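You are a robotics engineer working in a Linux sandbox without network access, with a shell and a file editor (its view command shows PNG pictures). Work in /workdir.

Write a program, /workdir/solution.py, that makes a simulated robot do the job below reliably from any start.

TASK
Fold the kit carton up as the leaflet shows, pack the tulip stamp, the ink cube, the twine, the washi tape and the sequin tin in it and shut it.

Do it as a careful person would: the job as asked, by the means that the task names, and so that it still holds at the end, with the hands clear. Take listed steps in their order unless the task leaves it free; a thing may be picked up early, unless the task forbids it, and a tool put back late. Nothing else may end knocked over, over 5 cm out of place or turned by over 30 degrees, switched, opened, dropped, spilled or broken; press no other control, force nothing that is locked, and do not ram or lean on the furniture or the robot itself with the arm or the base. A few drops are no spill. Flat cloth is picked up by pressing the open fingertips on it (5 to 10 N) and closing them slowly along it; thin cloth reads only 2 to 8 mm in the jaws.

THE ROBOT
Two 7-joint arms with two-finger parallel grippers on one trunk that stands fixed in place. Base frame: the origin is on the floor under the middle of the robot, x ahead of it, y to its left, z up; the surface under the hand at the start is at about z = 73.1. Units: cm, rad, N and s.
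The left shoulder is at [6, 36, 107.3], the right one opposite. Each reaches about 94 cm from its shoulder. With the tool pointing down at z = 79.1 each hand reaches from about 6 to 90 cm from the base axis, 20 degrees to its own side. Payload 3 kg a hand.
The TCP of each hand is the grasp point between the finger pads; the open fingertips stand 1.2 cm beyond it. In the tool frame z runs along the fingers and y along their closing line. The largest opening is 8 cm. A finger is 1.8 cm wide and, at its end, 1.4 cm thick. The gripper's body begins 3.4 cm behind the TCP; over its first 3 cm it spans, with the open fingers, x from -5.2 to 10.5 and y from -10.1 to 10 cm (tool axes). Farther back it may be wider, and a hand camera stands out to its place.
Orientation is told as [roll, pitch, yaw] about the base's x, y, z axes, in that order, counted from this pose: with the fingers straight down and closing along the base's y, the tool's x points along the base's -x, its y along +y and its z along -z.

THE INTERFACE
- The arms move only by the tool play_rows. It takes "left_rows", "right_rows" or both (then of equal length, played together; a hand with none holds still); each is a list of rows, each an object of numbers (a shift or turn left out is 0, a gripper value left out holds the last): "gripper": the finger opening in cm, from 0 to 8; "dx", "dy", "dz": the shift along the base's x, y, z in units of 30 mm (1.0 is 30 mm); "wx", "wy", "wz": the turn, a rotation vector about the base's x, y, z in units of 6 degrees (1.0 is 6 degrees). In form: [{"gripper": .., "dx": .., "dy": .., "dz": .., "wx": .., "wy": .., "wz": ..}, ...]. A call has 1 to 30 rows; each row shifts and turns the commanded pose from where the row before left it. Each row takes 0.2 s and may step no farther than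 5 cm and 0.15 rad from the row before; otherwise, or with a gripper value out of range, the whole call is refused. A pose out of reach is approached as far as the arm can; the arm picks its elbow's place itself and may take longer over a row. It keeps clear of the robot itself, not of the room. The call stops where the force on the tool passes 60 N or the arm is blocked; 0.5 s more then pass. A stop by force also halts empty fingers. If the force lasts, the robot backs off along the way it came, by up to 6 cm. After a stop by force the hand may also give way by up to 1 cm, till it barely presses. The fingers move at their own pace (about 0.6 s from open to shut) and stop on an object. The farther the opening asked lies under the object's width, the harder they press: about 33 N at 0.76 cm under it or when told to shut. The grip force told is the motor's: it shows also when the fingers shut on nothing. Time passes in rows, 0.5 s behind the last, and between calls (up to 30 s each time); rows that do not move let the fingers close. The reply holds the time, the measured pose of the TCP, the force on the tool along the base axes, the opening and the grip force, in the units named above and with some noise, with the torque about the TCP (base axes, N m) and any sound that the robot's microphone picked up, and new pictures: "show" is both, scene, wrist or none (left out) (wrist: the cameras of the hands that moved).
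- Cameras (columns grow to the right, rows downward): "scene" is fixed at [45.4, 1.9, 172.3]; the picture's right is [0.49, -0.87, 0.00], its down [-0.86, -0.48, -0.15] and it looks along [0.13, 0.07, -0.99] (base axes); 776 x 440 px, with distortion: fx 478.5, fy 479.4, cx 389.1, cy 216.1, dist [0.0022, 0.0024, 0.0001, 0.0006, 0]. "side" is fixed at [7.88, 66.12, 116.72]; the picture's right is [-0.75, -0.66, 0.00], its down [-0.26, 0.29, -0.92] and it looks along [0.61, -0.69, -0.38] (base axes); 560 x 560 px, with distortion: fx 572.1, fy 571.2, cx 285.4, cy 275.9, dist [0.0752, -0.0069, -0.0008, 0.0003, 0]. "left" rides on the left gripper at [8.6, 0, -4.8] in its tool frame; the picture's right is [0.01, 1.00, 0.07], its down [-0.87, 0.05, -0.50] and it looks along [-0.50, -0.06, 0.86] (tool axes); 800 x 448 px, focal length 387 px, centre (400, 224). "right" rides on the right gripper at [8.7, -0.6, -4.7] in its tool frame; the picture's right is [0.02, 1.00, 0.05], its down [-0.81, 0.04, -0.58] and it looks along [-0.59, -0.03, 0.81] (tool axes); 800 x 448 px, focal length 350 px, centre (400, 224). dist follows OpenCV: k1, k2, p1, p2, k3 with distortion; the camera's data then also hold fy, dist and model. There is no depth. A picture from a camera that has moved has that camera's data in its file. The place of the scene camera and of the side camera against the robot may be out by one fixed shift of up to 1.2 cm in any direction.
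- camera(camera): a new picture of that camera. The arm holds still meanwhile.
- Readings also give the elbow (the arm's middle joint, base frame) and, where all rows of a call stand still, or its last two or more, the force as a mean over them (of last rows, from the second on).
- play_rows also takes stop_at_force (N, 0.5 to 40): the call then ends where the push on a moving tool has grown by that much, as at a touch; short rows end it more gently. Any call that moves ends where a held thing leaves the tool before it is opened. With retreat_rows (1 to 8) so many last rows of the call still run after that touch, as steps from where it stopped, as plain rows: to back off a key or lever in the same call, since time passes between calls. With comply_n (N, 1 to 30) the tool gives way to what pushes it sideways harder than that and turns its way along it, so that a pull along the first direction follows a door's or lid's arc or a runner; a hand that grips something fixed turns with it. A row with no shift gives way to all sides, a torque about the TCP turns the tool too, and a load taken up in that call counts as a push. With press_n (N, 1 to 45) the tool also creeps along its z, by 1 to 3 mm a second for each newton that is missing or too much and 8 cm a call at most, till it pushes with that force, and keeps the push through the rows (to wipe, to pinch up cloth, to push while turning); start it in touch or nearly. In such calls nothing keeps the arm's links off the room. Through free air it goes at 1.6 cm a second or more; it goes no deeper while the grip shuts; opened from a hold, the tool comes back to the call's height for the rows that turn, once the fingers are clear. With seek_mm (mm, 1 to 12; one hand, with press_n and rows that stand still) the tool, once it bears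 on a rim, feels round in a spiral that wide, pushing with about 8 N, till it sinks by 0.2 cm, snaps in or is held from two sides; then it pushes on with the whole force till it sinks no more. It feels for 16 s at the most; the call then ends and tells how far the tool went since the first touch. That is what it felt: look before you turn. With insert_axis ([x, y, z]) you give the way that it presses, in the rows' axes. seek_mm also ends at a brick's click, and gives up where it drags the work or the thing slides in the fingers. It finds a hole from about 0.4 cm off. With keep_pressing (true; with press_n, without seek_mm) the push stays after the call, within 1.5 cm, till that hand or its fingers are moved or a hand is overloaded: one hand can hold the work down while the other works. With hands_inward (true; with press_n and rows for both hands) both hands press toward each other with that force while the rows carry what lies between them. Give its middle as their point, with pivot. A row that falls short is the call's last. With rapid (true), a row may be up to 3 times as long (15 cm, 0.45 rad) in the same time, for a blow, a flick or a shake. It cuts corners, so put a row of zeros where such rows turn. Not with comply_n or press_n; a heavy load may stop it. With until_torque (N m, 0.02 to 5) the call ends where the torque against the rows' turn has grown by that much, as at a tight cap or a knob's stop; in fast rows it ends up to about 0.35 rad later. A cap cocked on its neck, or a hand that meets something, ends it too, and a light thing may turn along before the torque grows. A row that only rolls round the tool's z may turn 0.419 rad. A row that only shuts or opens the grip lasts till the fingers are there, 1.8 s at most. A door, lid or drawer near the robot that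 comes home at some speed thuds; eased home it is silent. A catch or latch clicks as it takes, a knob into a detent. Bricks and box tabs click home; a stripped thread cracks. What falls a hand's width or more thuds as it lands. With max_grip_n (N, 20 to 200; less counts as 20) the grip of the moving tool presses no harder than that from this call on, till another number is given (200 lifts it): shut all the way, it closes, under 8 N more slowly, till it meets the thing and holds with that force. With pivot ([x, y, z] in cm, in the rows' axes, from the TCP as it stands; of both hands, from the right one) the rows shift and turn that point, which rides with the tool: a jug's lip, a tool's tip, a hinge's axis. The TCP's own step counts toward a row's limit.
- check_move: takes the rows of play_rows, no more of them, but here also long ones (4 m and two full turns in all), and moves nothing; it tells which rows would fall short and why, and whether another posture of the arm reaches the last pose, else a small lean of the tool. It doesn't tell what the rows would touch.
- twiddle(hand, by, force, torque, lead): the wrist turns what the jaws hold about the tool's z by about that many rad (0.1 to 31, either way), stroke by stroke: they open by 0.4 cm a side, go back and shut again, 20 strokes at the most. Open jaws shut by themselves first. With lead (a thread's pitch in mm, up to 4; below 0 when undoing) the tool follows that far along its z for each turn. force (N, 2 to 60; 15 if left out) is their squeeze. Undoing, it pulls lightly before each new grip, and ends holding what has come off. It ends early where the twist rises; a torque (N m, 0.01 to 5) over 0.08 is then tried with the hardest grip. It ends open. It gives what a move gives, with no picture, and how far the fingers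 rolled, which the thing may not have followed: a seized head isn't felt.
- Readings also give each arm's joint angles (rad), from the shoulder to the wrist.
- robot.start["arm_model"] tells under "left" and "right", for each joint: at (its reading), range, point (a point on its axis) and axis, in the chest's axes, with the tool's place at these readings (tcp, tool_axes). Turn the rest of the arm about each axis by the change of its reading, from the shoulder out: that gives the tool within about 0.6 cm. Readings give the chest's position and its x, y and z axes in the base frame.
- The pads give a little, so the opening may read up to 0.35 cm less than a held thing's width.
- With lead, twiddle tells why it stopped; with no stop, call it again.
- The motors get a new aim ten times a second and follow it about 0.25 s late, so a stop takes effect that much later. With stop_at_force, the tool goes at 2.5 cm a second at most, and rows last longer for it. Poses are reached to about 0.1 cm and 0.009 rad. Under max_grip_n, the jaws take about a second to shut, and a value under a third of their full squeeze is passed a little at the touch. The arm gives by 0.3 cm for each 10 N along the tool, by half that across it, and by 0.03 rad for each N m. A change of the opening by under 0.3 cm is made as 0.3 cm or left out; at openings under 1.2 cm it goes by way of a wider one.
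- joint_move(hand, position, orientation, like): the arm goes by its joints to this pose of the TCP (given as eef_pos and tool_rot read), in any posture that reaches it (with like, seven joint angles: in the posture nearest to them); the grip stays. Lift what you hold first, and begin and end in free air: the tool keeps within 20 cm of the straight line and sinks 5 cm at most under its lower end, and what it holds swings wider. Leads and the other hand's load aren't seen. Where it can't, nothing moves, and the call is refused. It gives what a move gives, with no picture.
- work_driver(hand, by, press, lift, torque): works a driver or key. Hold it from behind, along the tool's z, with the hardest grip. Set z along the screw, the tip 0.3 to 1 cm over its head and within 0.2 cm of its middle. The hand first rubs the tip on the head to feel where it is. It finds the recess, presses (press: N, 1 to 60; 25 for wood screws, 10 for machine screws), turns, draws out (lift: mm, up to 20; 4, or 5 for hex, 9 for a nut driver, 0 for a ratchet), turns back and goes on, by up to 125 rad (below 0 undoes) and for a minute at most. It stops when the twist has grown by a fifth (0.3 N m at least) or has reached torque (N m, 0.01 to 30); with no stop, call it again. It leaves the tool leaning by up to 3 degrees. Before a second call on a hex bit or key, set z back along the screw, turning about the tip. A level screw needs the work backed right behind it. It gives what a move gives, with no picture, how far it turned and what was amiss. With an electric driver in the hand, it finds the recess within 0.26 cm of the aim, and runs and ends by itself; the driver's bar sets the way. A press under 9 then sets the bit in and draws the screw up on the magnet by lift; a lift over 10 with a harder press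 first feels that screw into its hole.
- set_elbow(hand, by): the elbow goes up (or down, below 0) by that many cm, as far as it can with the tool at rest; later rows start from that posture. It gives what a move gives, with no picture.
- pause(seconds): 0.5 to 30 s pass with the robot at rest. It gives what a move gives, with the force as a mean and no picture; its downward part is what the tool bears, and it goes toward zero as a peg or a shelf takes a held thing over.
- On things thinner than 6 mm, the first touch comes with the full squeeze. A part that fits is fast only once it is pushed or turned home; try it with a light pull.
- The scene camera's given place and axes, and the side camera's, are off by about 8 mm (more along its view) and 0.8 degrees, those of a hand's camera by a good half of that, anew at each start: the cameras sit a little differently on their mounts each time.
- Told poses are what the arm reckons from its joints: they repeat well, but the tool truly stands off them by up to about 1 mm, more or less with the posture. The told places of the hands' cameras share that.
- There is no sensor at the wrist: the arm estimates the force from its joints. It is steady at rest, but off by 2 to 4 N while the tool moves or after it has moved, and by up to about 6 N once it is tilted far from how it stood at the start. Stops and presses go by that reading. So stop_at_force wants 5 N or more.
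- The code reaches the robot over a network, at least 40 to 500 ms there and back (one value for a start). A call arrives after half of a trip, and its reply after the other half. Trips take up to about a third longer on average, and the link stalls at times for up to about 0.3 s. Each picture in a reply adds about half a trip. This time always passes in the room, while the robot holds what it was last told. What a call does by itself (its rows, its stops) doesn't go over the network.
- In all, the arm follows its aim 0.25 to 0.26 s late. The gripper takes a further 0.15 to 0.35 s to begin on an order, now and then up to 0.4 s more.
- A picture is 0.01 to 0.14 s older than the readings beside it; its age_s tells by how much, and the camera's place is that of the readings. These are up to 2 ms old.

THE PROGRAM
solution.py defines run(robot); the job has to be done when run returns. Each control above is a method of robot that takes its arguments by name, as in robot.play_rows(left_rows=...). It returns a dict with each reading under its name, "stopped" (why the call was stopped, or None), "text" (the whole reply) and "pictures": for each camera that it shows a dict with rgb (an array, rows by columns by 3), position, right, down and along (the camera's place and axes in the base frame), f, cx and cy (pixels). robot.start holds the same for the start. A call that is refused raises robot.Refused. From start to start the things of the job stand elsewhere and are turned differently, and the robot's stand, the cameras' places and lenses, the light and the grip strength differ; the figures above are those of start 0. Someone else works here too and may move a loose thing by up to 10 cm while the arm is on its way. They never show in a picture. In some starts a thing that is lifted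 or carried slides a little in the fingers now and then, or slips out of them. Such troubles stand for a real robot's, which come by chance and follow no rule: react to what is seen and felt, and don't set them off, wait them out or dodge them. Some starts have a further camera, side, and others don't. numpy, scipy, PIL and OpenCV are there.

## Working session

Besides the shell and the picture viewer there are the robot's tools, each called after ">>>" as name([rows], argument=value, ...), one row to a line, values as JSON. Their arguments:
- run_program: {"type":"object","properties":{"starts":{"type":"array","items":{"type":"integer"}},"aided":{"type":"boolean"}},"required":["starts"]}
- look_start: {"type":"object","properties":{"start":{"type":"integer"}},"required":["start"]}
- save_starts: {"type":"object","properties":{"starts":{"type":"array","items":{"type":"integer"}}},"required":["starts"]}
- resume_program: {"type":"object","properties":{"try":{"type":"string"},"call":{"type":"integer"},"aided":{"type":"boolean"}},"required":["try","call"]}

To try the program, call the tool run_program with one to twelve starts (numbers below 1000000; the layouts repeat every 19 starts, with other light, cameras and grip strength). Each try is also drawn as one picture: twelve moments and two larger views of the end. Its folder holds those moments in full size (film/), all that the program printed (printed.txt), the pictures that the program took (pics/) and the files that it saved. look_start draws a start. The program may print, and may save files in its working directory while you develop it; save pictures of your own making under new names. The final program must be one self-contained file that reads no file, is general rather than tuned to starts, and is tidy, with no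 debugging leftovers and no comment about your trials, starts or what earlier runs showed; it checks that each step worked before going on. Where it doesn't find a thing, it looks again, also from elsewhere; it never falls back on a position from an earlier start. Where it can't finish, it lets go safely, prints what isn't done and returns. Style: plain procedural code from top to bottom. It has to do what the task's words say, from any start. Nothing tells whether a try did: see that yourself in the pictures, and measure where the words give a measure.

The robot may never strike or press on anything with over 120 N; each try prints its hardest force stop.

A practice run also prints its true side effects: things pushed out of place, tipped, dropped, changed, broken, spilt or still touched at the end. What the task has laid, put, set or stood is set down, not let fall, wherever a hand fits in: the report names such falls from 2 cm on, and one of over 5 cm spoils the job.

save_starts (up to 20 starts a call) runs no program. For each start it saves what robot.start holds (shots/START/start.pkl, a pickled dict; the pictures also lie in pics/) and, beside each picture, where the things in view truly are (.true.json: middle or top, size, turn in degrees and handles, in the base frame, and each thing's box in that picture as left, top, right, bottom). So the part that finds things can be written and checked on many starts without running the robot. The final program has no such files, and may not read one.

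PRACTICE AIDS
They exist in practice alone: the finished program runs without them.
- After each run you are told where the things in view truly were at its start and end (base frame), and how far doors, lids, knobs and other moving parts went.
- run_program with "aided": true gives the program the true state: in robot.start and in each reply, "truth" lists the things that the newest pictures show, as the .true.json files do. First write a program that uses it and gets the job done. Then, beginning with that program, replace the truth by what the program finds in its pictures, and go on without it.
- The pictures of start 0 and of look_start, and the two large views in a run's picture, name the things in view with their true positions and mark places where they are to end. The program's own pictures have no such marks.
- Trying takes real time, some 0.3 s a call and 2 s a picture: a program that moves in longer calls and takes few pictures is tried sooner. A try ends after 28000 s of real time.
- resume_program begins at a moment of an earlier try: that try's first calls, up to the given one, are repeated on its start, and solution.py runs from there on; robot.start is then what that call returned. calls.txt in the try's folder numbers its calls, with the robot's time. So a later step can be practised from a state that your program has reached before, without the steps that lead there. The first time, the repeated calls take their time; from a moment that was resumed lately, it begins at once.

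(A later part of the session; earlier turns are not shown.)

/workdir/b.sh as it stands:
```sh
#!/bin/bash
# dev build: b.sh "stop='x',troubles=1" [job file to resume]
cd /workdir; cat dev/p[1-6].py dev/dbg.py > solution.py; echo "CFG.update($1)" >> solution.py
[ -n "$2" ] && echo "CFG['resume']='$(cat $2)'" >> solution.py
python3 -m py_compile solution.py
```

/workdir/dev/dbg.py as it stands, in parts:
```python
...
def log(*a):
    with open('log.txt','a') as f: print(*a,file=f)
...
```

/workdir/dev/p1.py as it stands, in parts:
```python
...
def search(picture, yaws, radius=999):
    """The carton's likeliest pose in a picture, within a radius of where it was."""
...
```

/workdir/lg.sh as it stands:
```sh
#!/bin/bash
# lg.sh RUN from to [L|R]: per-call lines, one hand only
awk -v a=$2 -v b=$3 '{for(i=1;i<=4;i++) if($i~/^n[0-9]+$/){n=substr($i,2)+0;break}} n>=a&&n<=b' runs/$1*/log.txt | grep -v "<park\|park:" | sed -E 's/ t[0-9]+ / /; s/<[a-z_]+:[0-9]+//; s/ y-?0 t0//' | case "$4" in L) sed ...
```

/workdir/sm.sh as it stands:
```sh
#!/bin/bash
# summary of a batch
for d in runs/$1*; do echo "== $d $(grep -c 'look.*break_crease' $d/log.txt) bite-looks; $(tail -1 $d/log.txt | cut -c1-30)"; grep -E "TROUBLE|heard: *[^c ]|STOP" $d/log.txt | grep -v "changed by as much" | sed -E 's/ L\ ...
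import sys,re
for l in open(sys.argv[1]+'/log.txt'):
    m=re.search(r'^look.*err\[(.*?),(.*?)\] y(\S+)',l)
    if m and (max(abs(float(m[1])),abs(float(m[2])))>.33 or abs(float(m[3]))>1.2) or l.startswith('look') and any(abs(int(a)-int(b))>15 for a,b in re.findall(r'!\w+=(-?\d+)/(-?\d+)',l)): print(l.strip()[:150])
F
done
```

```bash
cd /workdir && ./lg.sh 077 0 9999 R | grep "seat_tabs\|free_tray" | cut -c1-170; cat dev/p2.py
```

```text
  n333 seat_tabs:1173 R[-0.05,-7.42,2.82] F[-2,4,-1] g3.63 C[0.1,0.1,0.2] top=43 inn=109 tab[-5.86,1.20]
  n334 seat_tabs:1174 R[-0.03,-8.32,2.61] F[-4,1,2] g0.96 C[0.1,0.1,0.2] top=57 inn=121 tab[-7.96,0.44] STOP:row 8 (right hand): the held thing left the tool; the command
  n335 seat_tabs:1174 R[-0.03,-8.33,2.60] F[-2,3,3] g0.96 C[0.1,0.1,0.2] tab[-8.00,0.43]
  n336 seat_tabs:1175 R[-0.02,-8.35,2.59] F[-4,3,3] g0.89 C[0.1,0.1,0.2] top=59 tab[-8.06,0.43]
  n337 seat_tabs:1177 R[0.03,-8.39,2.55] F[0,5,1] g1.32 C[0.1,0.1,0.2] fro=91 top=57 tab[-7.95,0.44]
  n338 seat_tabs:1178 R[0.06,-8.26,2.09] F[-9,2,30] g1.29 C[0.1,0.1,0.2] top=81 inn=98 tab[-7.96,0.19]heard: click, click
  n339 seat_tabs:1180 R[-0.02,-8.61,2.42] F[-2,2,-1] g1.58 C[0.1,0.1,0.3] y0 t1 tab[-7.99,0.20]
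  n340 free_tray:1231 R[-0.03,-8.72,2.47] F[-0,1,-1] g5.02 C[0.1,0.1,0.2] tab[-7.95,0.21]
  n341 free_tray:1232 R[0.05,-8.38,1.99] F[-12,-9,28] g5.02 C[0.1,0.1,0.1] top=88 inn=93 tab[-8.06,0.11]


# ---------------------------------------------------------------- seeing the table and the things

def bare_table(picture, around):
    """The cells where a picture shows the smooth surface that most of the cells in around belong to."""
    colours = from_above(picture, PLAN, 0)
    shown = colours[..., 1] > 0
    around = around & shown
    if around.sum() < 600:
        return around & False
    tones = cv2.medianBlur(np.log(colours + 15).astype(np.float32), 3)
    tint = np.dstack([np.diff(tones), tones[..., 1]])
    bluer = around & (tint[..., 1] >= np.median(tint[around, 1]))
    off = abs(tint - np.median(tint[bluer], 0))
    smooth = cv2.morphologyEx(tones, cv2.MORPH_GRADIENT, disc(1)).max(-1) < .17
    _, patches = cv2.connectedComponents(cv2.erode(np.uint8(smooth & shown & (off < (.25, .2, 1)).all(-1)), disc(1)))
    sure = np.bincount(patches[around & (off < (.08, .06, .3)).all(-1) & (patches > 0)], minlength=patches.max() + 1)
    return cv2.dilate(np.uint8(sure[patches] > 60), disc(2)) > 0


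def map_table(pictures):
    """Find the table's front left corner, the bare places on and beside it, and the room to anything large."""
    carton = cv2.dilate(footprint(job.state), disc(2)) > 0
    around = cv2.dilate(footprint(job.state), disc(12 / COARSE)) > carton
    around = max((bare_table(picture, around) & around for picture in pictures), key=np.sum)
    bare = np.any([bare_table(picture, around) for picture in pictures], 0)
    if bare.sum() < 500:
        raise Trouble('the table was not seen')
    fits = []
    for yaw in np.arange(-25, 25, .5):
        inward = PLAN[bare] @ rot(yaw * Z)[:2, :2] * (1, -1)
        corner = np.percentile(inward, .2, axis=0)
        fits.append(((inward < corner + 1.5).sum(), yaw, tuple(corner)))
    _, yaw, corner = max(fits)
    axes = rot(yaw * Z)[:2, :2] * (1, -1)
    inward = PLAN @ axes - corner
    beside = (abs(inward - (15, -13)) < (13, 10)).all(-1) & ~carton
    bare |= np.any([bare_table(picture, beside) for picture in pictures], 0) & (inward[..., 1] < -1)
    for thing in job.things.values():
        bare |= np.linalg.norm(PLAN - thing.at, axis=-1) < 3.8
    job.bare = (bare | carton & (inward[..., 1] > 0)) & (inward[..., 0] > 0)
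    covered = np.uint8(~bare & ~carton & (inward[..., 0] > 0))
    large = cv2.dilate(cv2.erode(covered, disc(3.5 / COARSE)), disc(5.5 / COARSE)) & covered
    job.room = (cv2.distanceTransform(1 - large, cv2.DIST_L2, 5) - cv2.distanceTransform(large, cv2.DIST_L2, 5)) * COARSE
    job.table = SimpleNamespace(corner=axes @ corner, axes=axes, yaw=yaw)


def edge_field(image, faint):
    """Strength and doubled direction of the edges in an image; steps well over faint all count alike."""
    down, right = np.gradient(cv2.GaussianBlur(image, (0, 0), .7).reshape(*image.shape[:2], -1), axis=(0, 1))
    field = np.dstack([(right ** 2 - down ** 2).sum(-1), (2 * right * down).sum(-1)])
    return field / (np.linalg.norm(field, axis=-1, keepdims=True) + faint ** 2)


def top_face(size, yaw):
    """The edge field of a disc (one length) or of a rectangle (two lengths), summing to one."""
    points = grid((-3.3, -3.3), (3.4, 3.4), FINE) @ rot(yaw * Z)[:2, :2]
    beyond = np.linalg.norm(points, axis=-1) - size / 2 if len(size) == 1 else (abs(points) - size / 2).max(-1)
    field = edge_field(np.clip(.5 - beyond / FINE, 0, 1), 9)
    return (field / np.linalg.norm(field, axis=-1).sum()).astype(np.float32)


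def expectation(name, points):
    """How far a thing's shape alone counts at these points: near where it last was, it may lie face down."""
    if name not in job.things:
        return 0
    away = {key: np.linalg.norm(points - thing.at, axis=-1) / thing.doubt for key, thing in job.things.items()}
    free = np.all([away[key] > 1 for key, thing in job.things.items() if key != name and thing.doubt < 3], 0)
    return (.88 - .3 * away[name] ** 2) * (away[name] < 1) * free


def spot_things(picture, low, high):
    """The things that a picture shows between two corners: each by the outline of its top and by its colours."""
    points = grid(low, high, FINE)
    colours = from_above(picture, points, THING_HEIGHT)
    tones = np.log(colours + 15)
    red, green, blue = np.moveaxis(tones, -1, 0)
    field = edge_field(tones, .05)

    def mean(values, radius):
        patch = disc(radius / FINE)
        return cv2.filter2D(values.astype(np.float32), -1, patch / patch.sum())

    scarlet = (red - green > .55) & (red - blue > .5)
    leafy = (green - red > .08) & (green - blue > .25)
    purple = (np.minimum(red, blue) - green > .1) & (red + blue - 2 * green > .55) & (red - blue < .4)
    lettered = mean(np.linalg.norm(edge_field(tones, .1), axis=-1), 1.1)
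    pale = np.clip((mean(green, 1.4) - cv2.erode(mean(green, .2), disc(2.7 / FINE))) / .3, 0, 1)
    cues = {'washi tape': mean(purple, 2.2) / .25,
            'ink cube': np.minimum(mean(scarlet, 2) / .08, mean(abs(red - blue) < .4, 1.4) / .4),
            'tulip stamp': np.minimum(mean(scarlet, 1.6) / .04, 4 * mean(red - blue > .3, 1.5) - 2),
            'twine': np.minimum(mean(leafy, 3) / .02 + .8, pale) * (lettered < .1),
            'sequin tin': pale * (lettered >= .1) * (mean(scarlet, 2) < .02)}
    allowed = np.interp(sample(job.room, cells(points)), (-4, -3.5, 0), (0, .9, 1)) * (mean(colours[..., 1] == 0, 2) < .01)
    found = {}
    for name, (size, symmetry) in THINGS.items():
        likely = np.clip(cues[name], expectation(name, points), 1) * allowed
        for scale in (.9, .95, 1, 1.05, 1.1):
            for yaw in np.arange(0, symmetry, 7.5):
                face = top_face(vec(*size) * scale, yaw)
                score = likely * sum(cv2.filter2D(field[..., i], -1, face[..., i]) for i in (0, 1))
                best = np.unravel_index(score.argmax(), score.shape)
                if score[best] > (found[name].score if name in found else .45):
                    found[name] = SimpleNamespace(at=points[best], yaw=yaw, size=vec(*size) * scale,
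                                                  score=score[best], doubt=2)
        if name in found and found[name].score > .7:
            allowed *= np.linalg.norm(points - found[name].at, axis=-1) > 2.5
    return found
```

```bash
cd /workdir && python3 - <<'E'
import glob,re
n=0;runs=0;per=[]
for f in sorted(glob.glob('runs/0[4-7]*/log.txt')):
    L=open(f).read().split('\n');k=0
    if not any('STEP 11' in l for l in L) or not any('STEP 0' in l for l in L): full=False
    else: full=True
    for i,l in enumerate(L):
        if l.startswith('TROUBLE') and ('left the tool' in l or 'slipped' in l):
            k+=1;p=L[i-1];who=p.split()[2];row=re.search(r'row \d+',l)
            th=re.findall(r'(\w{3,4}) ?\[([-\d.,]+)\]t(\d+)',' '.join(L[i-1:i+6]))
            print(f[5:17],who,row and row[0],th[-1] if th else None)
    if full: per.append(k)
print(per)
E
```

```text
058_start59/ travel:484<set_down:698 row 5 ('twin', '55.7,-13.2,1.3', '180')
059_start68/ lift:490<travel:516 row 10 ('ink', '84.5,5.8,1.2', '174')
062_start84/ travel:529<set_down:756 row 20 ('tuli', '73.2,27.4,1.0', '2')
062_start85/ lift:501<travel:527 row 9 ('tuli', '88.6,20.7,1.0', '0')
062_start86/ travel:529<set_down:756 row 5 ('tuli', '76.1,7.2,1.1', '0')
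062_start86/ lift:501<travel:527 row 7 ('tuli', '75.2,5.0,1.2', '1')
064_start86/ travel:531<set_down:758 row 10 ('ink', '50.0,-27.1,1.0', '180')
070_start204 travel:534<pack:824 row 5 ('twin', '83.2,33.8,1.1', '0')
070_start204 lift:506<travel:532 row 6 ('sequ', '77.5,-3.9,0.9', '0')
070_start205 travel:534<pack:824 row 6 ('wash', '73.5,38.3,0.9', '0')
070_start205 travel:534<set_down:765 row 1 ('sequ', '81.6,-17.9,1.0', '0')
071_start201 lift:506<travel:532 row 10 ('ink', '79.7,8.4,2.0', '88')
071_start213 travel:534<pack:824 row 9 ('wash', '72.5,2.1,1.0', '0')
071_start215 lift:506<travel:532 row 7 ('ink', '79.6,24.3,1.7', '90')
071_start215 travel:534<pack:824 row 18 ('ink', '73.8,-5.0,1.0', '180')
071_start215 lift:506<travel:532 row 7 ('tuli', '75.5,8.6,2.8', '133')
071_start215 travel:534<pack:824 row 19 ('sequ', '72.7,-8.0,0.9', '0')
[0, 0, 0, 0, 1, 0, 0, 0, 0, 0, 0, 0, 1, 1, 0, 1, 0, 0, 0, 0, 0, 0, 0, 0, 0, 0, 0, 0, 0, 0, 0, 0, 0, 2, 2, 0, 0, 0, 0, 1, 0, 4, 0, 0]
```

```bash
cd /workdir && ./b.sh "troubles=12"
```

```text
(no output)
```

>>> run_program(starts=[201,215,217,219,220,221], aided=true)

```text
start 201: the program ran to its end; ended at 1806 s after 705 calls; force stops 0; side effects: none; picture: runs/078_start201/film.png
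truly, at the start (base frame, cm): kit carton middle [62.0, -15.3, 73.3], turned -22.0 degrees; tulip stamp middle [76.5, 23.5, 74.1], turned 86.0 degrees; kit carton inside top [62.0, -15.1, 73.4], turned -22.0 degrees; ink cube middle [87.9, 4.9, 74.1], turned -126.0 degrees; twine middle [79.3, -13.0, 74.2], turned -74.0 degrees; washi tape middle [75.9, -34.9, 74.0], turned -101.0 degrees; sequin tin middle [74.4, -26.8, 74.1], turned 152.0 degrees; model tulip middle [56.7, -44.1, 76.6], turned -109.0 degrees; model window wall middle [67.7, -42.4, 79.2], turned -19.0 degrees; kit carton left lid wing middle [61.3, 9.0, 73.3], turned to 0.0 degrees (shut 90.0, open 0.0); kit carton left back ear middle [56.2, -0.9, 73.3], turned to -0.0 degrees (shut 90.0, open 0.0); kit carton inner wall middle [55.6, -31.0, 73.3], turned to 0.0 degrees (shut 90.0, open 0.0); model clock wall middle [69.1, -48.3, 79.2], turned -19.0 degrees; kit carton wall top middle [56.7, -28.4, 73.3], turned to 0.0 degrees (shut 90.0, open 0.0); wall rack middle [64.7, -43.9, 74.4], turned -109.0 degrees; kit carton front wall middle [57.7, -25.7, 73.3], turned to 0.0 degrees (shut 90.0, open 0.0)
truly, at the end (base frame, cm): kit carton middle [59.3, -8.3, 73.3], turned 0.0 degrees; tulip stamp middle [55.0, -8.6, 74.4], turned -180.0 degrees; kit carton inside top [59.3, -8.1, 73.4], turned 0.0 degrees; ink cube middle [59.8, -8.2, 74.4], turned 0.0 degrees; twine middle [64.0, -8.2, 74.5], turned -103.0 degrees; washi tape middle [59.4, -13.0, 74.3], turned 34.0 degrees; sequin tin middle [59.6, -2.9, 74.4], turned -118.0 degrees; model tulip middle [56.7, -44.1, 76.6], turned -109.0 degrees; model desk top middle [48.7, -61.8, 73.6], turned -69.0 degrees; model drawer unit middle [56.9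, -60.9, 76.0], turned -66.0 degrees; model clock wall middle [69.1, -48.3, 79.2], turned -19.0 degrees; model window wall middle [67.7, -42.4, 79.2], turned -19.0 degrees; model book chest middle [48.5, -77.3, 74.8], turned -70.0 degrees; wall rack middle [64.7, -43.9, 74.4], turned -109.0 degrees
truly, parts that move: kit carton left lid wing turns from 90 (shut) to 0 (open) degrees: 0 at the start, 0 to 163.1 on the way, 96.7 at the end; kit carton left back ear turns from 90 (shut) to 0 (open) degrees: -0 at the start, -45.9 to 155.2 on the way, 89.4 at the end; kit carton inner wall turns from 90 (shut) to 0 (open) degrees: 0 at the start, 0 to 107.6 on the way, 90 at the end; kit carton wall top turns from 90 (shut) to 0 (open) degrees: 0 at the start, 0 to 89.3 on the way, 89.2 at the end; kit carton front wall turns from 90 (shut) to 0 (open) degrees: 0 at the start, 0 to 90.9 on the way, 89.4 at the end; kit carton right front ear turns from 90 (shut) to 0 (open) degrees: 0 at the start, -33.7 to 151.7 on the way, 89.6 at the end; kit carton left front ear turns from 90 (shut) to 0 (open) degrees: 0 at the start, -46 to 150 on the way, 89.6 at the end; kit carton back wall turns from 90 (shut) to 0 (open) degrees: -0.1 at the start, -1.7 to 90.5 on the way, 87.5 at the end
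The carton is folded, packed and shut.

start 215: the program ran to its end; ended at 2115 s after 716 calls; force stops 0; side effects: none; picture: runs/078_start215/film.png
truly, at the start (base frame, cm): kit carton middle [47.5, -15.3, 73.5], turned 38.0 degrees; tulip stamp middle [65.5, 16.3, 74.3], turned -113.0 degrees; kit carton inside top [47.4, -15.2, 73.6], turned 38.0 degrees; ink cube middle [63.5, 4.2, 74.3], turned 173.0 degrees; twine middle [70.9, -6.5, 74.3], turned -26.0 degrees; washi tape middle [70.4, -19.1, 74.2], turned -13.0 degrees; sequin tin middle [74.4, 27.9, 74.2], turned -40.0 degrees; kit carton front wall middle [54.4, -24.2, 73.5], turned to -0.0 degrees (shut 90.0, open 0.0); kit carton left side middle [39.1, -21.9, 73.5], turned to 0.0 degrees (shut 90.0, open 0.0); kit carton wall top middle [56.2, -26.5, 73.5], turned to -0.0 degrees (shut 90.0, open 0.0); kit carton right side middle [56.0, -8.8, 73.5], turned to -0.0 degrees (shut 90.0, open 0.0); kit carton left front ear middle [46.0, -30.8, 73.5], turned to -0.0 degrees (shut 90.0, open 0.0); kit carton back wall middle [40.6, -6.5, 73.5], turned to -0.0 degrees (shut 90.0, open 0.0); kit carton inner wall middle [58.0, -28.7, 73.5], turned to -0.0 degrees (shut 90.0, open 0.0); kit carton right front ear middle [62.9, -17.7, 73.5], turned to -0.0 degrees (shut 90.0, open 0.0); model window wall middle [50.3, -41.0, 79.6], turned 12.0 degrees
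truly, at the end (base frame, cm): kit carton middle [52.3, -8.5, 73.5], turned 0.0 degrees; tulip stamp middle [47.9, -8.4, 74.6], turned 180.0 degrees; kit carton inside top [52.3, -8.4, 73.6], turned 0.0 degrees; ink cube middle [52.5, -8.3, 74.6], turned 179.0 degrees; twine middle [56.9, -8.3, 74.6], turned -26.0 degrees; washi tape middle [52.2, -13.0, 74.5], turned 96.0 degrees; sequin tin middle [52.4, -3.2, 74.5], turned -129.0 degrees; model tulip middle [41.4, -48.4, 76.9], turned -78.0 degrees; model window wall middle [50.3, -41.0, 79.6], turned 12.0 degrees; model clock wall middle [54.7, -45.5, 79.6], turned 12.0 degrees; model drawer unit middle [50.8, -54.2, 76.1], turned -104.0 degrees; wall rack middle [48.4, -43.9, 74.6], turned -78.0 degrees; model desk top middle [34.7, -61.8, 73.8], turned -146.0 degrees; model drawer unit middle [60.5, -56.2, 76.1], turned -133.0 degrees; model floor middle [47.7, -73.1, 74.2], turned -107.0 degrees; model book chest middle [33.4, -75.8, 75.0], turned -108.0 degrees
truly, parts that move: kit carton front wall turns from 90 (shut) to 0 (open) degrees: -0 at the start, -0.1 to 90.6 on the way, 89.4 at the end; kit carton left side turns from 90 (shut) to 0 (open) degrees: 0 at the start, 0 to 154.7 on the way, 90.4 at the end; kit carton wall top turns from 90 (shut) to 0 (open) degrees: -0 at the start, -0 to 98.3 on the way, 90.9 at the end; kit carton right side turns from 90 (shut) to 0 (open) degrees: -0 at the start, -0 to 154.9 on the way, 89.9 at the end; kit carton left front ear turns from 90 (shut) to 0 (open) degrees: -0 at the start, -58.7 to 151.9 on the way, 89.6 at the end; kit carton back wall turns from 90 (shut) to 0 (open) degrees: -0 at the start, -0.4 to 90.5 on the way, 87.5 at the end; kit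 carton inner wall turns from 90 (shut) to 0 (open) degrees: -0 at the start, -0 to 100.1 on the way, 88.3 at the end; kit carton right front ear turns from 90 (shut) to 0 (open) degrees: -0 at the start, -59 to 154.6 on the way, 89.6 at the end
lay_out: stopped in row 10 (left hand): the held thing left the tool; the commanded pose is now the measured one
pack: stopped in row 4 (left hand): the held thing left the tool; the commanded pose is now the measured one
The carton is folded, packed and shut.

start 217: the program ran to its end; ended at 1750 s after 697 calls; force stops 0; side effects: none; picture: runs/078_start217/film.png
truly, at the start (base frame, cm): kit carton middle [55.6, -7.4, 74.1], turned -3.0 degrees; tulip stamp middle [64.6, 24.8, 75.2], turned 92.0 degrees; kit carton inside top [55.6, -7.2, 74.3], turned -3.0 degrees; ink cube middle [75.5, -5.6, 74.9], turned -165.0 degrees; twine middle [78.5, -13.1, 74.9], turned 49.0 degrees; washi tape middle [78.9, 8.7, 74.8], turned -41.0 degrees; sequin tin middle [86.8, -26.8, 74.9], turned -170.0 degrees; kit carton lid middle [56.6, 14.5, 74.1], turned to 0.0 degrees (shut 90.0, open 0.0); kit carton left lid wing middle [47.0, 15.3, 74.1], turned to 0.0 degrees (shut 90.0, open 0.0); kit carton lid flap middle [57.1, 24.8, 74.1], turned to -0.0 degrees (shut 90.0, open 0.0); kit carton back wall middle [56.1, 3.8, 74.1], turned to -0.0 degrees (shut 90.0, open 0.0); kit carton left back ear middle [45.4, 4.3, 74.1], turned to 0.0 degrees (shut 90.0, open 0.0); kit carton right lid wing middle [66.3, 14.4, 74.1], turned to 0.0 degrees (shut 90.0, open 0.0); kit carton right back ear middle [66.8, 3.3, 74.1], turned to 0.0 degrees (shut 90.0, open 0.0); kit carton inner wall middle [54.7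, -24.3, 74.1], turned to 0.0 degrees (shut 90.0, open 0.0); kit carton wall top middle [54.9, -21.5, 74.1], turned to 0.0 degrees (shut 90.0, open 0.0)
truly, at the end (base frame, cm): kit carton middle [54.4, -10.8, 74.1], turned -1.0 degrees; tulip stamp middle [50.1, -10.4, 75.2], turned 180.0 degrees; kit carton inside top [54.4, -10.6, 74.2], turned -1.0 degrees; ink cube middle [54.7, -10.5, 75.2], turned 180.0 degrees; twine middle [59.1, -10.6, 75.2], turned 19.0 degrees; washi tape middle [54.2, -15.5, 75.1], turned -147.0 degrees; sequin tin middle [54.5, -5.1, 75.2], turned -81.0 degrees; model desk top middle [53.1, -63.0, 74.4], turned -107.0 degrees; model tulip middle [65.0, -50.4, 77.4], turned -64.0 degrees; model drawer unit middle [65.6, -59.6, 76.8], turned -102.0 degrees; model book chest middle [54.5, -75.0, 75.7], turned -127.0 degrees; model window wall middle [71.7, -41.4, 80.1], turned 26.0 degrees; wall rack middle [70.6, -44.5, 75.2], turned -64.0 degrees; kit carton wall top middle [54.3, -19.1, 79.2], turned to 89.9 degrees (shut 90.0, open 0.0); kit carton left front ear middle [49.1, -19.1, 76.6], turned to 89.6 degrees (shut 90.0, open 0.0)
truly, parts that move: kit carton lid turns from 90 (shut) to 0 (open) degrees: 0 at the start, -2.6 to 88.4 on the way, 88.4 at the end; kit carton left lid wing turns from 90 (shut) to 0 (open) degrees: 0 at the start, 0 to 162.1 on the way, 96.5 at the end; kit carton lid flap turns from 90 (shut) to 0 (open) degrees: -0 at the start, -0 to 101.8 on the way, 90.1 at the end; kit carton back wall turns from 90 (shut) to 0 (open) degrees: -0 at the start, -1.3 to 90.5 on the way, 87.2 at the end; kit carton left back ear turns from 90 (shut) to 0 (open) degrees: 0 at the start, -49.5 to 154 on the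 way, 89.5 at the end; kit carton right lid wing turns from 90 (shut) to 0 (open) degrees: 0 at the start, 0 to 160.7 on the way, 95.6 at the end; kit carton right back ear turns from 90 (shut) to 0 (open) degrees: 0 at the start, -48.7 to 152.6 on the way, 89.5 at the end; kit carton inner wall turns from 90 (shut) to 0 (open) degrees: 0 at the start, 0 to 109.5 on the way, 89.3 at the end
pack: stopped in row 9 (left hand): the held thing left the tool; the commanded pose is now the measured one
shut: the lid did not go home
The carton is folded, packed and shut.

start 219: the program ran to its end; ended at 1941 s after 677 calls; force stops 0; side effects: none; picture: runs/078_start219/film.png
truly, at the start (base frame, cm): kit carton middle [62.2, -15.5, 73.9], turned 2.0 degrees; tulip stamp middle [81.2, 10.5, 74.8], turned -124.0 degrees; kit carton inside top [62.2, -15.4, 74.1], turned 2.0 degrees; ink cube middle [89.6, 18.3, 74.7], turned 170.0 degrees; twine middle [80.8, -23.4, 74.8], turned -123.0 degrees; washi tape middle [83.3, -18.3, 74.6], turned -99.0 degrees; sequin tin middle [79.3, 17.9, 74.6], turned -111.0 degrees; model window wall middle [62.4, -42.5, 80.0], turned 9.0 degrees; model clock wall middle [66.5, -47.2, 80.0], turned 9.0 degrees; kit carton lid flap middle [61.1, 16.6, 73.9], turned to 0.0 degrees (shut 90.0, open 0.0); kit carton inner wall middle [62.8, -32.5, 73.9], turned to -0.0 degrees (shut 90.0, open 0.0); kit carton wall top middle [62.7, -29.6, 73.9], turned to -0.0 degrees (shut 90.0, open 0.0); kit carton left front ear middle [51.9, -27.1, 73.9], turned to -0.0 degrees (shut 90.0, open 0.0); kit carton front wall middle [62.6, -26.8, 73.9], turned to -0.0 degrees (shut 90.0, open 0.0); model tulip middle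 [53.3, -49.3, 77.3], turned -81.0 degrees; wall rack middle [60.4, -45.3, 75.1], turned -81.0 degrees
truly, at the end (base frame, cm): kit carton middle [58.7, -8.4, 73.9], turned 0.0 degrees; tulip stamp middle [54.5, -8.2, 75.1], turned -92.0 degrees; kit carton inside top [58.7, -8.2, 74.1], turned 0.0 degrees; ink cube middle [59.2, -8.2, 75.0], turned 178.0 degrees; twine middle [63.5, -8.2, 75.1], turned -123.0 degrees; washi tape middle [58.7, -13.0, 74.9], turned -18.0 degrees; sequin tin middle [58.7, -2.8, 74.9], turned 5.0 degrees; model tulip middle [53.3, -49.3, 77.3], turned -81.0 degrees; model desk top middle [48.8, -59.9, 74.3], turned -86.0 degrees; model window wall middle [62.4, -42.5, 80.0], turned 9.0 degrees; model drawer unit middle [60.8, -58.1, 76.7], turned -53.0 degrees; model clock wall middle [66.5, -47.2, 80.0], turned 9.0 degrees; model book chest middle [44.2, -73.1, 75.3], turned -143.0 degrees; wall rack middle [60.4, -45.3, 75.1], turned -81.0 degrees; model drawer unit middle [71.7, -58.1, 76.7], turned -69.0 degrees
truly, parts that move: kit carton lid flap turns from 90 (shut) to 0 (open) degrees: 0 at the start, 0 to 100.4 on the way, 88 at the end; kit carton inner wall turns from 90 (shut) to 0 (open) degrees: -0 at the start, -0 to 122.1 on the way, 91.5 at the end; kit carton wall top turns from 90 (shut) to 0 (open) degrees: -0 at the start, -0 to 91.2 on the way, 87.7 at the end; kit carton left front ear turns from 90 (shut) to 0 (open) degrees: -0 at the start, -56.2 to 154.5 on the way, 89.6 at the end; kit carton front wall turns from 90 (shut) to 0 (open) degrees: -0 at the start, -0.1 to 91.2 on the way, 89.4 at the end; kit carton left side turns from 90 (shut) to 0 (open) degrees: -0 at the start, -0 to 154 on the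 way, 89.4 at the end; kit carton left back ear turns from 90 (shut) to 0 (open) degrees: 0 at the start, -56.2 to 152.5 on the way, 89.4 at the end; kit carton left lid wing turns from 90 (shut) to 0 (open) degrees: 0 at the start, 0 to 161.2 on the way, 95.8 at the end
pack: stopped in row 11 (left hand): the held thing left the tool; the commanded pose is now the measured one
The carton is folded, packed and shut.

start 220: the program ran to its end; ended at 2002 s after 699 calls; force stops 0; side effects: none; picture: runs/078_start220/film.png
truly, at the start (base frame, cm): kit carton middle [62.0, -15.3, 73.3], turned -22.0 degrees; tulip stamp middle [76.5, 23.5, 74.1], turned 86.0 degrees; kit carton inside top [62.0, -15.1, 73.4], turned -22.0 degrees; ink cube middle [87.9, 4.9, 74.1], turned -126.0 degrees; twine middle [79.3, -13.0, 74.2], turned -74.0 degrees; washi tape middle [75.9, -34.9, 74.0], turned -101.0 degrees; sequin tin middle [74.4, -26.8, 74.1], turned 152.0 degrees; model tulip middle [56.7, -44.1, 76.6], turned -109.0 degrees; kit carton inner wall middle [55.6, -31.0, 73.3], turned to 0.0 degrees (shut 90.0, open 0.0); kit carton wall top middle [56.7, -28.4, 73.3], turned to 0.0 degrees (shut 90.0, open 0.0); kit carton left front ear middle [47.8, -21.7, 73.3], turned to 0.0 degrees (shut 90.0, open 0.0); kit carton front wall middle [57.7, -25.7, 73.3], turned to 0.0 degrees (shut 90.0, open 0.0); model window wall middle [67.7, -42.4, 79.2], turned -19.0 degrees; wall rack middle [64.7, -43.9, 74.4], turned -109.0 degrees; kit carton right front ear middle [67.7, -29.7, 73.3], turned to 0.0 degrees (shut 90.0, open 0.0); kit carton left lid wing middle [61.3, 9.0, 73.3], turned to 0.0 degrees (shut 90.0, open 0.0)
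truly, at the end (base frame, cm): kit carton middle [59.4, -8.4, 73.3], turned 0.0 degrees; tulip stamp middle [54.9, -8.2, 74.4], turned -180.0 degrees; kit carton inside top [59.4, -8.2, 73.4], turned 0.0 degrees; ink cube middle [59.6, -8.1, 74.4], turned 2.0 degrees; twine middle [63.9, -8.2, 74.5], turned -103.0 degrees; washi tape middle [59.5, -13.0, 74.3], turned 48.0 degrees; sequin tin middle [59.2, -2.9, 74.4], turned -132.0 degrees; model tulip middle [56.7, -44.1, 76.6], turned -109.0 degrees; model desk top middle [48.7, -61.8, 73.6], turned -69.0 degrees; model drawer unit middle [56.9, -60.9, 76.0], turned -66.0 degrees; model window wall middle [67.7, -42.4, 79.2], turned -19.0 degrees; model clock wall middle [69.1, -48.3, 79.2], turned -19.0 degrees; wall rack middle [64.7, -43.9, 74.4], turned -109.0 degrees; model book chest middle [48.5, -77.3, 74.8], turned -70.0 degrees
truly, parts that move: kit carton inner wall turns from 90 (shut) to 0 (open) degrees: 0 at the start, 0 to 108.7 on the way, 89.5 at the end; kit carton wall top turns from 90 (shut) to 0 (open) degrees: 0 at the start, 0 to 97.3 on the way, 89.7 at the end; kit carton left front ear turns from 90 (shut) to 0 (open) degrees: 0 at the start, -47.3 to 154.2 on the way, 89.6 at the end; kit carton front wall turns from 90 (shut) to 0 (open) degrees: 0 at the start, -0.1 to 90.7 on the way, 89.4 at the end; kit carton right front ear turns from 90 (shut) to 0 (open) degrees: 0 at the start, -58.8 to 151.5 on the way, 89.6 at the end; kit carton left lid wing turns from 90 (shut) to 0 (open) degrees: 0 at the start, 0 to 164 on the way, 97.6 at the end; kit carton left back ear turns from 90 (shut) to 0 (open) degrees: -0 at the start, -47.3 to 152.9 on the way, 89.5 at the end; kit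 carton left side turns from 90 (shut) to 0 (open) degrees: -0 at the start, -0 to 151.5 on the way, 89.9 at the end
The carton is folded, packed and shut.

start 221: the program ran to its end; ended at 1619 s after 648 calls; force stops 0; side effects: none; picture: runs/078_start221/film.png
truly, at the start (base frame, cm): kit carton middle [48.6, -9.0, 73.7], turned -5.0 degrees; tulip stamp middle [66.7, -0.7, 74.5], turned 62.0 degrees; kit carton inside top [48.6, -8.8, 73.8], turned -5.0 degrees; ink cube middle [68.5, -25.5, 74.5], turned -46.0 degrees; twine middle [73.1, -17.3, 74.6], turned 88.0 degrees; washi tape middle [78.7, -42.9, 74.4], turned -64.0 degrees; sequin tin middle [65.8, 10.1, 74.5], turned 70.0 degrees; kit carton inner wall middle [47.2, -25.9, 73.7], turned to 0.0 degrees (shut 90.0, open 0.0); kit carton wall top middle [47.5, -23.0, 73.7], turned to -0.0 degrees (shut 90.0, open 0.0); kit carton front wall middle [47.7, -20.2, 73.7], turned to -0.0 degrees (shut 90.0, open 0.0); model window wall middle [55.3, -47.5, 79.7], turned 16.0 degrees; kit carton left front ear middle [37.0, -19.3, 73.7], turned to -0.0 degrees (shut 90.0, open 0.0); kit carton right front ear middle [58.4, -21.1, 73.7], turned to -0.0 degrees (shut 90.0, open 0.0); model tulip middle [47.1, -55.2, 77.1], turned -74.0 degrees; model clock wall middle [59.9, -51.6, 79.7], turned 16.0 degrees; kit carton right lid wing middle [60.1, 12.4, 73.7], turned to 0.0 degrees (shut 90.0, open 0.0)
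truly, at the end (base frame, cm): kit carton middle [52.1, -8.6, 73.7], turned 0.0 degrees; tulip stamp middle [47.7, -8.4, 74.8], turned 1.0 degrees; kit carton inside top [52.1, -8.4, 73.8], turned 0.0 degrees; ink cube middle [52.3, -8.5, 74.8], turned -90.0 degrees; twine middle [56.7, -8.3, 74.9], turned 73.0 degrees; washi tape middle [52.0, -13.2, 74.7], turned 26.0 degrees; sequin tin middle [52.1, -3.7, 74.8], turned 26.0 degrees; model tulip middle [47.1, -55.2, 77.1], turned -74.0 degrees; model window wall middle [55.3, -47.5, 79.7], turned 16.0 degrees; model clock wall middle [59.9, -51.6, 79.7], turned 16.0 degrees; wall rack middle [53.6, -50.4, 74.8], turned -74.0 degrees; model drawer unit middle [52.0, -67.5, 76.5], turned -98.0 degrees; model desk top middle [39.8, -68.9, 74.0], turned -105.0 degrees; model drawer unit middle [61.9, -63.2, 76.5], turned -65.0 degrees
truly, parts that move: kit carton inner wall turns from 90 (shut) to 0 (open) degrees: 0 at the start, 0 to 120 on the way, 91.6 at the end; kit carton wall top turns from 90 (shut) to 0 (open) degrees: -0 at the start, -0 to 89 on the way, 87.6 at the end; kit carton front wall turns from 90 (shut) to 0 (open) degrees: -0 at the start, -0.1 to 90.8 on the way, 89.4 at the end; kit carton left front ear turns from 90 (shut) to 0 (open) degrees: -0 at the start, -61.4 to 153 on the way, 89.6 at the end; kit carton right front ear turns from 90 (shut) to 0 (open) degrees: -0 at the start, -60.5 to 150.7 on the way, 89.6 at the end; kit carton right lid wing turns from 90 (shut) to 0 (open) degrees: 0 at the start, 0 to 164 on the way, 95.8 at the end; kit carton left back ear turns from 90 (shut) to 0 (open) degrees: 0 at the start, -62.8 to 154.2 on the way, 89.4 at the end; kit carton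 back wall turns from 90 (shut) to 0 (open) degrees: -0 at the start, -0.6 to 90.5 on the way, 87.4 at the end
The carton is folded, packed and shut.
```

```bash
cd /workdir && ./sm.sh 078 | grep -v "is_shut\|left the tool; the comm\|keep_track" | cut -c1-170; for d in runs/078_*; do echo "$d: tries $(grep -c 'seat_tabs:1173' $d/log.txt) $(grep 'seat_tabs:1178' $d/log.txt | grep -o 'R\[.*' | cut -c1-140)"; done
```

```text
== runs/078_start201 12 bite-looks; END 706 1805.6
== runs/078_start215 12 bite-looks; END 717 2114.3
== runs/078_start217 13 bite-looks; END 698 1750.4
TROUBLE n686 the lid did not go home
== runs/078_start219 12 bite-looks; END 678 1940.4
== runs/078_start220 13 bite-looks; END 700 2001.4
== runs/078_start221 12 bite-looks; END 649 1619.1
look n437 require seen126 err[0.04,-0.35] y-0.2 nw=100 fw=101
runs/078_start201: tries 1 R[-0.17,-8.47,1.96] F[-4,3,24] g1.29 C[0.0,-0.1,0.1] y-0 t0 top=85 inn=94 bac=-2 tab[-7.98,0.15]heard: click, click
runs/078_start215: tries 1 R[0.04,-8.31,1.97] F[-6,1,25] g1.29 C[0.4,-0.1,0.2] y-1 t0 top=95 inn=85 tab[-8.07,0.04]
runs/078_start217: tries 1 R[0.23,-8.53,1.91] F[-4,1,26] g1.33 C[0.3,-0.3,0.1] y0 t0 top=95 inn=85 tab[-8.06,0.04]
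runs/078_start219: tries 1 R[0.17,-8.43,1.96] F[-5,2,26] g1.3 C[0.3,-0.2,0.2] y-1 t0 top=91 inn=89 tab[-8.07,0.07]heard: click, click
runs/078_start220: tries 1 R[0.29,-8.51,2.03] F[-8,1,25] g1.29 C[0.2,-0.2,0.2] y0 t0 top=95 inn=85 tab[-8.06,0.04]heard: click, click
runs/078_start221: tries 1 R[0.03,-8.28,2.06] F[-5,1,27] g1.29 C[-0.0,0.1,0.2] y-0 t0 top=80 inn=99 tab[-7.95,0.20]heard: click, click
```

```bash
cd /workdir; awk '/^def is_shut/,0' dev/p5.py; grep -n "STEP 12" runs/078_start217/log.txt; ./lg.sh 078_start217 668 700 | cut -c1-185
```

```text
def is_shut():
    """Look whether a shut carton fits the view from above better than an open one, then look at its lid from close by."""
    park()
    before, states = job.state, []
    for back, lid, flap in ((45, 20, 58), (88, 91, 88)):
        job.state = {**before, 'back': back, 'lid': lid, 'flap': flap}
        pictures = look('left', 'back')
        states.append(job.state)
    job.state = max(states, key=lambda state: agreement(pictures, state))
    come('right', vec(0, -10, 18), tool(0), 8)
    look('right', 'lid')
    return job.state['back'] + job.state['lid'] > 173


def shut():
    """The left hand swings the lid over; the right one steers the flap behind the front wall and presses it home."""
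    def fingertip_at(point, roll=11, opening=4.4):
        axes = tool(0, 0, roll)
        return point - axes @ vec(0, -opening / 2, TIP), axes, opening

    def on_flap(lid, flap):
        c, s = cos_sin(flap)
        return fingertip_at(on_lid(90, lid, LID + 2.2 * c, 2.2 * s) + CARD / 2 * vec(0, *cos_sin(lid + flap)))

    def backing(y, z):
        return vec(0, y, z) - tool(90, 55) @ vec(.85, 0, TIP), tool(90, 55), 8

    def backstop(y, z):
        return vec(0, y, z) - tool(90, -35) @ vec(-.85, 0, TIP), tool(90, -35), 8

    if is_shut():
        return park()
    if np.linalg.norm(frame(tray_pose())[0] - frame()[0]) > 3:
        hold_tray()
        nudge('right', opening=3, hold=3, max_grip_n=200)
    come('right', vec(0, -10, 18), tool(90, -18), 8)
    look('right')
    low = np.clip(job.state['back'] - 4, 12, 18)
    come('left', vec(0, 44, 22), tool(90, 20), 8)
    go('left', behind_lid(low, 0, 62, 28))
    go('right', backstop(-10.5, 9), backstop(-10.5, 3.8))
    go('right', backstop(-8.85, 3.8), step=.4)
    go('left', behind_lid(low, 0, 62, 14))
    go('left', *[behind_lid(*angles, 60, 14) for angles in np.linspace((low, 0), (90, 10), 20)])
    go('left', *[behind_lid(90, lid, 60, np.interp(lid, (30, 46), (14, 6))) for lid in (10, 15, 20, 25, *range(30, 47, 2))])
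    go('left', *[behind_lid(90, lid, 68, 6) for lid in (46, 51, 56)])
    go('right', backstop(-10.5, 3.8), (vec(0, -14.2, 7.3), tool(90, -27), 8), step=.8)
    go('left', *[behind_lid(90, lid, 68, 6) for lid in (61, 66)])
    job.state.update(back=90, lid=63)
    place, axes, opening = on_flap(72, 60)
    go('right', (vec(0, -14.2, 16), tool(90, -27), opening), (place + vec(0, -4, 6), axes, opening),
       (place + 4 * Z, axes, opening))
    go('right', on_flap(72, 60), step=.7)
    go('left', behind_lid(90, 66, 68, 6, 2), backing(12, 9), backing(12, 4.4), backing(8.85, 4.4), step=1)
    for first, last in (((72, 60), (72, 85)), ((72, 85), (72, 106)), ((72, 106), (79, 103))):
        go('right', *[on_flap(*angles) for angles in np.linspace(first, last, 6)])
    nudge('right', opening=8, hold=2)
    job.state.update(lid=90, flap=90)
    go('right', fingertip_at(vec(0, -11.5, 6.5), 8, 8), fingertip_at(vec(0, -11.5, 4.5), 8, 8), step=.5)
    dwell(4)
    stuck = measured('right')[0][2] > job.aim['right'][0][2] + .5
    lift('right', 18)
    go('left', backing(12, 4.4), backing(16, 12), step=1.5)
    if not is_shut() or stuck:
        raise Trouble('the lid did not go home')
    park()
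574:STEP 12 shut n642 t1638 at 54.33,-8.37,-0.11,73.96
616:STEP 12 shut n689 t1738 at 54.37,-10.87,-0.72,73.96
  n668 shut:1377 L[-0.02,10.46,4.36] F[-2,6,-2] g7.99 R[0.03,-5.07,9.66] F[-1,-6,4] g4.46 C[-0.1,-0.1,0.1] nbe=89 fla=102
  n669 shut:1377 L[0.03,10.54,4.35] F[-2,7,-2] g7.99 R[0.09,-5.43,7.87] F[-2,-5,6] g4.49 C[0.0,-0.0,0.1] lid=85 fla=95
  n670 shut:1378 L[-0.04,10.25,4.37] F[-3,1,-1] g7.99 R[0.06,-5.26,7.69] F[-1,0,2] g7.99 C[0.1,-0.5,0.1] lid=82 fla=92 wash[54.1,-13.5,1.1]t0 ink [54.7,-8.5,1.2]t0 tuli[50.0,-8.4,1.2]t0
  n671 shut:1380 L[-0.06,10.26,4.39] F[-3,1,-1] g7.99 R[0.17,-7.52,6.89] F[-4,0,17] g7.95 C[0.2,-2.6,0.1] lid=88 fla=90 wash[54.3,-15.5,1.1]t0 ink [54.8,-10.5,1.2]t0 tuli[50.1,-10.4,1.2
  n672 dwell:436 L[-0.06,10.26,4.38] F[-3,1,-1] g7.99 R[0.19,-7.51,6.89] F[-4,1,18] g7.96 C[0.2,-2.6,0.1]
  n673 lift:507 L[-0.04,10.24,4.37] F[-2,-0,-0] g7.99 R[0.02,-7.52,17.98] F[-1,3,2] g7.99 C[0.1,-2.6,0.1] y-1 t0
  n674 shut:1384 L[-0.13,17.36,11.96] F[-2,1,-1] g7.99 R[0.02,-7.51,17.95] F[-1,3,2] g7.99 C[0.1,-2.6,0.1] y-1 t0
  n675 lift:507 L[-0.07,17.41,22.00] F[-3,-0,-1] g7.99 R[0.01,-7.51,17.95] F[-1,2,2] g7.99 C[0.1,-2.6,0.1] y-1 t0
  n678 lift:507 L[-14.51,60.10,32.03] F[-1,0,-0] g7.99 R[0.07,-7.51,21.98] F[0,0,2] g7.99 C[0.1,-2.6,0.1] y-1 t0
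look n681 is_shut seen165 err[-0.01,-0.17] y0.3 bac=85 lid=22 fla=58
look n683 is_shut seen206 err[0.03,-0.15] y0.2 lid=87 nw=84 fla=88
  n684 travel:535 L[-15.29,62.74,32.04] F[-0,1,-2] g7.99 R[0.02,-9.82,17.91] F[-2,2,2] g7.99 C[-0.0,0.2,0.1]
look n686 is_shut seen174 err[-0.02,-0.07] y0.3 !nw=84/96
TROUBLE n686 the lid did not go home
  n687 dwell:436 L[-15.13,62.67,32.04] F[-0,1,-2] g7.99 R[0.06,-9.90,17.93] F[-2,1,2] g7.99 C[0.0,0.1,0.1]
  n688 lift:507 L[-15.13,62.68,32.04] F[-0,0,-2] g7.99 R[0.05,-9.93,21.96] F[-1,-0,0] g7.99 C[0.0,0.1,0.1]
STEP 12 shut n689 at 54.37,-10.87,-0.72,73.96
look n691 is_shut seen181 err[-0.00,-0.16] y0.4 lid=22 fla=58
look n693 is_shut seen206 err[0.03,-0.15] y0.2 lid=88 fla=88
  n694 travel:535 L[-15.28,62.73,32.04] F[-1,0,-2] g7.99 R[0.03,-9.82,17.92] F[-1,1,4] g7.99 C[-0.0,0.2,0.1]
look n696 is_shut seen172 err[-0.02,-0.06] y0.3 !nw=84/96 fw=93
  n697 lift:507 L[-15.13,62.68,32.03] F[-0,0,-1] g7.99 R[0.11,-9.93,21.97] F[-2,3,1] g7.99 C[0.0,0.1,0.1]
END 698 1750.4
```

```bash
cd /workdir && for d in runs/078_* runs/071_start21[0134]; do grep -A1 "shut:13[78][0-9] " $d/log.txt | grep -B1 -A0 "dwell" | head -1 | sed -E 's/ L\[[^]]*\] F\[[^]]*\] g[0-9.-]+//' | cut -c1-130; done; ls runs/078_start217/job12*; grep -h "dwell.*shut" runs/07[018]*/log.txt | sed -E 's/ L\[[^]]*\] F\[[^]]*\] g[0-9.-]+//' | cut -c1-110
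```

```text
  n689 t1769 shut:1380 R[-0.01,-7.82,6.17] F[0,2,1] g8.01 C[0.0,-0.3,0.1] y-0 t0 bac=88 fla=88
  n700 t2071 shut:1380 R[-0.07,-7.54,6.26] F[0,1,1] g7.95 C[0.2,-0.3,0.2] y0 t0 fla=88
  n671 t1699 shut:1380 R[0.17,-7.52,6.89] F[-4,0,17] g7.95 C[0.2,-2.6,0.1] y0 t0 lid=88 fla=90 wash[54.3,-15.5,1.1]t0 ink [54.8,-1
  n661 t1899 shut:1380 R[0.11,-7.75,6.26] F[2,1,2] g7.99 C[-0.1,-0.4,0.1] y0 t0 fla=88
  n683 t1959 shut:1380 R[-0.10,-7.64,6.30] F[-0,0,3] g8.01 C[0.1,-0.5,0.2] y-0 t0 fla=88
  n632 t1583 shut:1380 R[-0.04,-7.74,6.32] F[-2,-2,2] g8.0 C[0.1,-0.4,0.2] y-0 t0 fla=88
  n646 t1843 shut:1379 R[-0.05,-7.70,6.32] F[1,-1,2] g8.0 C[0.1,-0.3,0.1] y0 t0 fla=88
  n681 t1764 shut:1379 R[-0.08,-7.67,6.40] F[2,-2,3] g8.0 C[-0.1,-0.3,0.1] y-0 t0 fla=88
  n625 t1862 shut:1379 R[0.11,-7.71,6.24] F[-0,1,0] g7.99 C[-0.0,-0.3,0.2] y0 t0 fla=88
  n662 t1670 shut:1379 R[0.01,-7.66,6.24] F[-2,-3,1] g8.0 C[0.1,-0.2,0.1] y-0 t0 fla=88
runs/078_start217/job12_642.b64
runs/078_start217/job12_689.b64
  n663 t1900 dwell:435<shut:1380 R[0.01,-7.69,6.29] F[-2,-0,0] g8.0 C[0.1,-0.4,0.2] y-0 t0
  n693 t1985 dwell:435<shut:1380 R[-0.00,-7.71,6.34] F[2,-0,3] g7.99 C[0.0,-0.4,0.2] y-1 t0
  n746 t1914 dwell:435<shut:1380 R[0.09,-7.66,6.28] F[-2,0,2] g7.96 C[0.1,-0.4,0.2] y0 t0
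  n739 t1943 dwell:435<shut:1380 R[0.14,-7.78,6.28] F[-1,-2,1] g8.0 C[0.1,-0.2,0.2] y0 t0
  n640 t1726 dwell:435<shut:1380 R[0.07,-7.77,6.39] F[1,0,-2] g7.99 C[0.0,-0.3,0.2] y-0 t0
  n647 t1848 dwell:435<shut:1380 R[-0.05,-7.70,6.32] F[1,-0,2] g8.0 C[0.1,-0.3,0.1] y0 t0
  n682 t1769 dwell:435<shut:1380 R[-0.08,-7.67,6.38] F[2,-1,2] g8.0 C[-0.1,-0.3,0.1] y-0 t0
  n626 t1867 dwell:435<shut:1380 R[0.11,-7.71,6.24] F[-0,1,0] g7.99 C[-0.0,-0.3,0.2] y0 t0
  n663 t1675 dwell:435<shut:1380 R[0.01,-7.66,6.25] F[-2,-3,1] g8.0 C[0.1,-0.2,0.1] y-0 t0
  n668 t1708 dwell:435<shut:1380 R[-0.02,-7.67,6.24] F[0,0,2] g8.0 C[0.2,-0.2,0.2] y0 t0
  n770 t1925 dwell:435<shut:1380 R[-0.02,-7.62,6.20] F[-0,1,1] g7.99 C[0.2,-0.4,0.1] y0 t0
  n690 t1774 dwell:436<shut:1381 R[0.00,-7.82,6.18] F[0,2,1] g8.01 C[0.0,-0.3,0.1] y-0 t0
  n701 t2076 dwell:436<shut:1381 R[-0.07,-7.54,6.27] F[0,1,1] g7.95 C[0.2,-0.3,0.2] y0 t0
  n672 t1703 dwell:436<shut:1381 R[0.19,-7.51,6.89] F[-4,1,18] g7.96 C[0.2,-2.6,0.1] y0 t0
  n662 t1904 dwell:436<shut:1381 R[0.12,-7.76,6.27] F[2,1,2] g7.99 C[-0.1,-0.4,0.1] y0 t0
  n684 t1964 dwell:436<shut:1381 R[-0.09,-7.65,6.31] F[-0,0,3] g8.01 C[0.1,-0.5,0.2] y-0 t0
  n633 t1587 dwell:436<shut:1381 R[-0.04,-7.74,6.29] F[-1,-2,1] g8.0 C[0.1,-0.4,0.2] y-0 t0
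```

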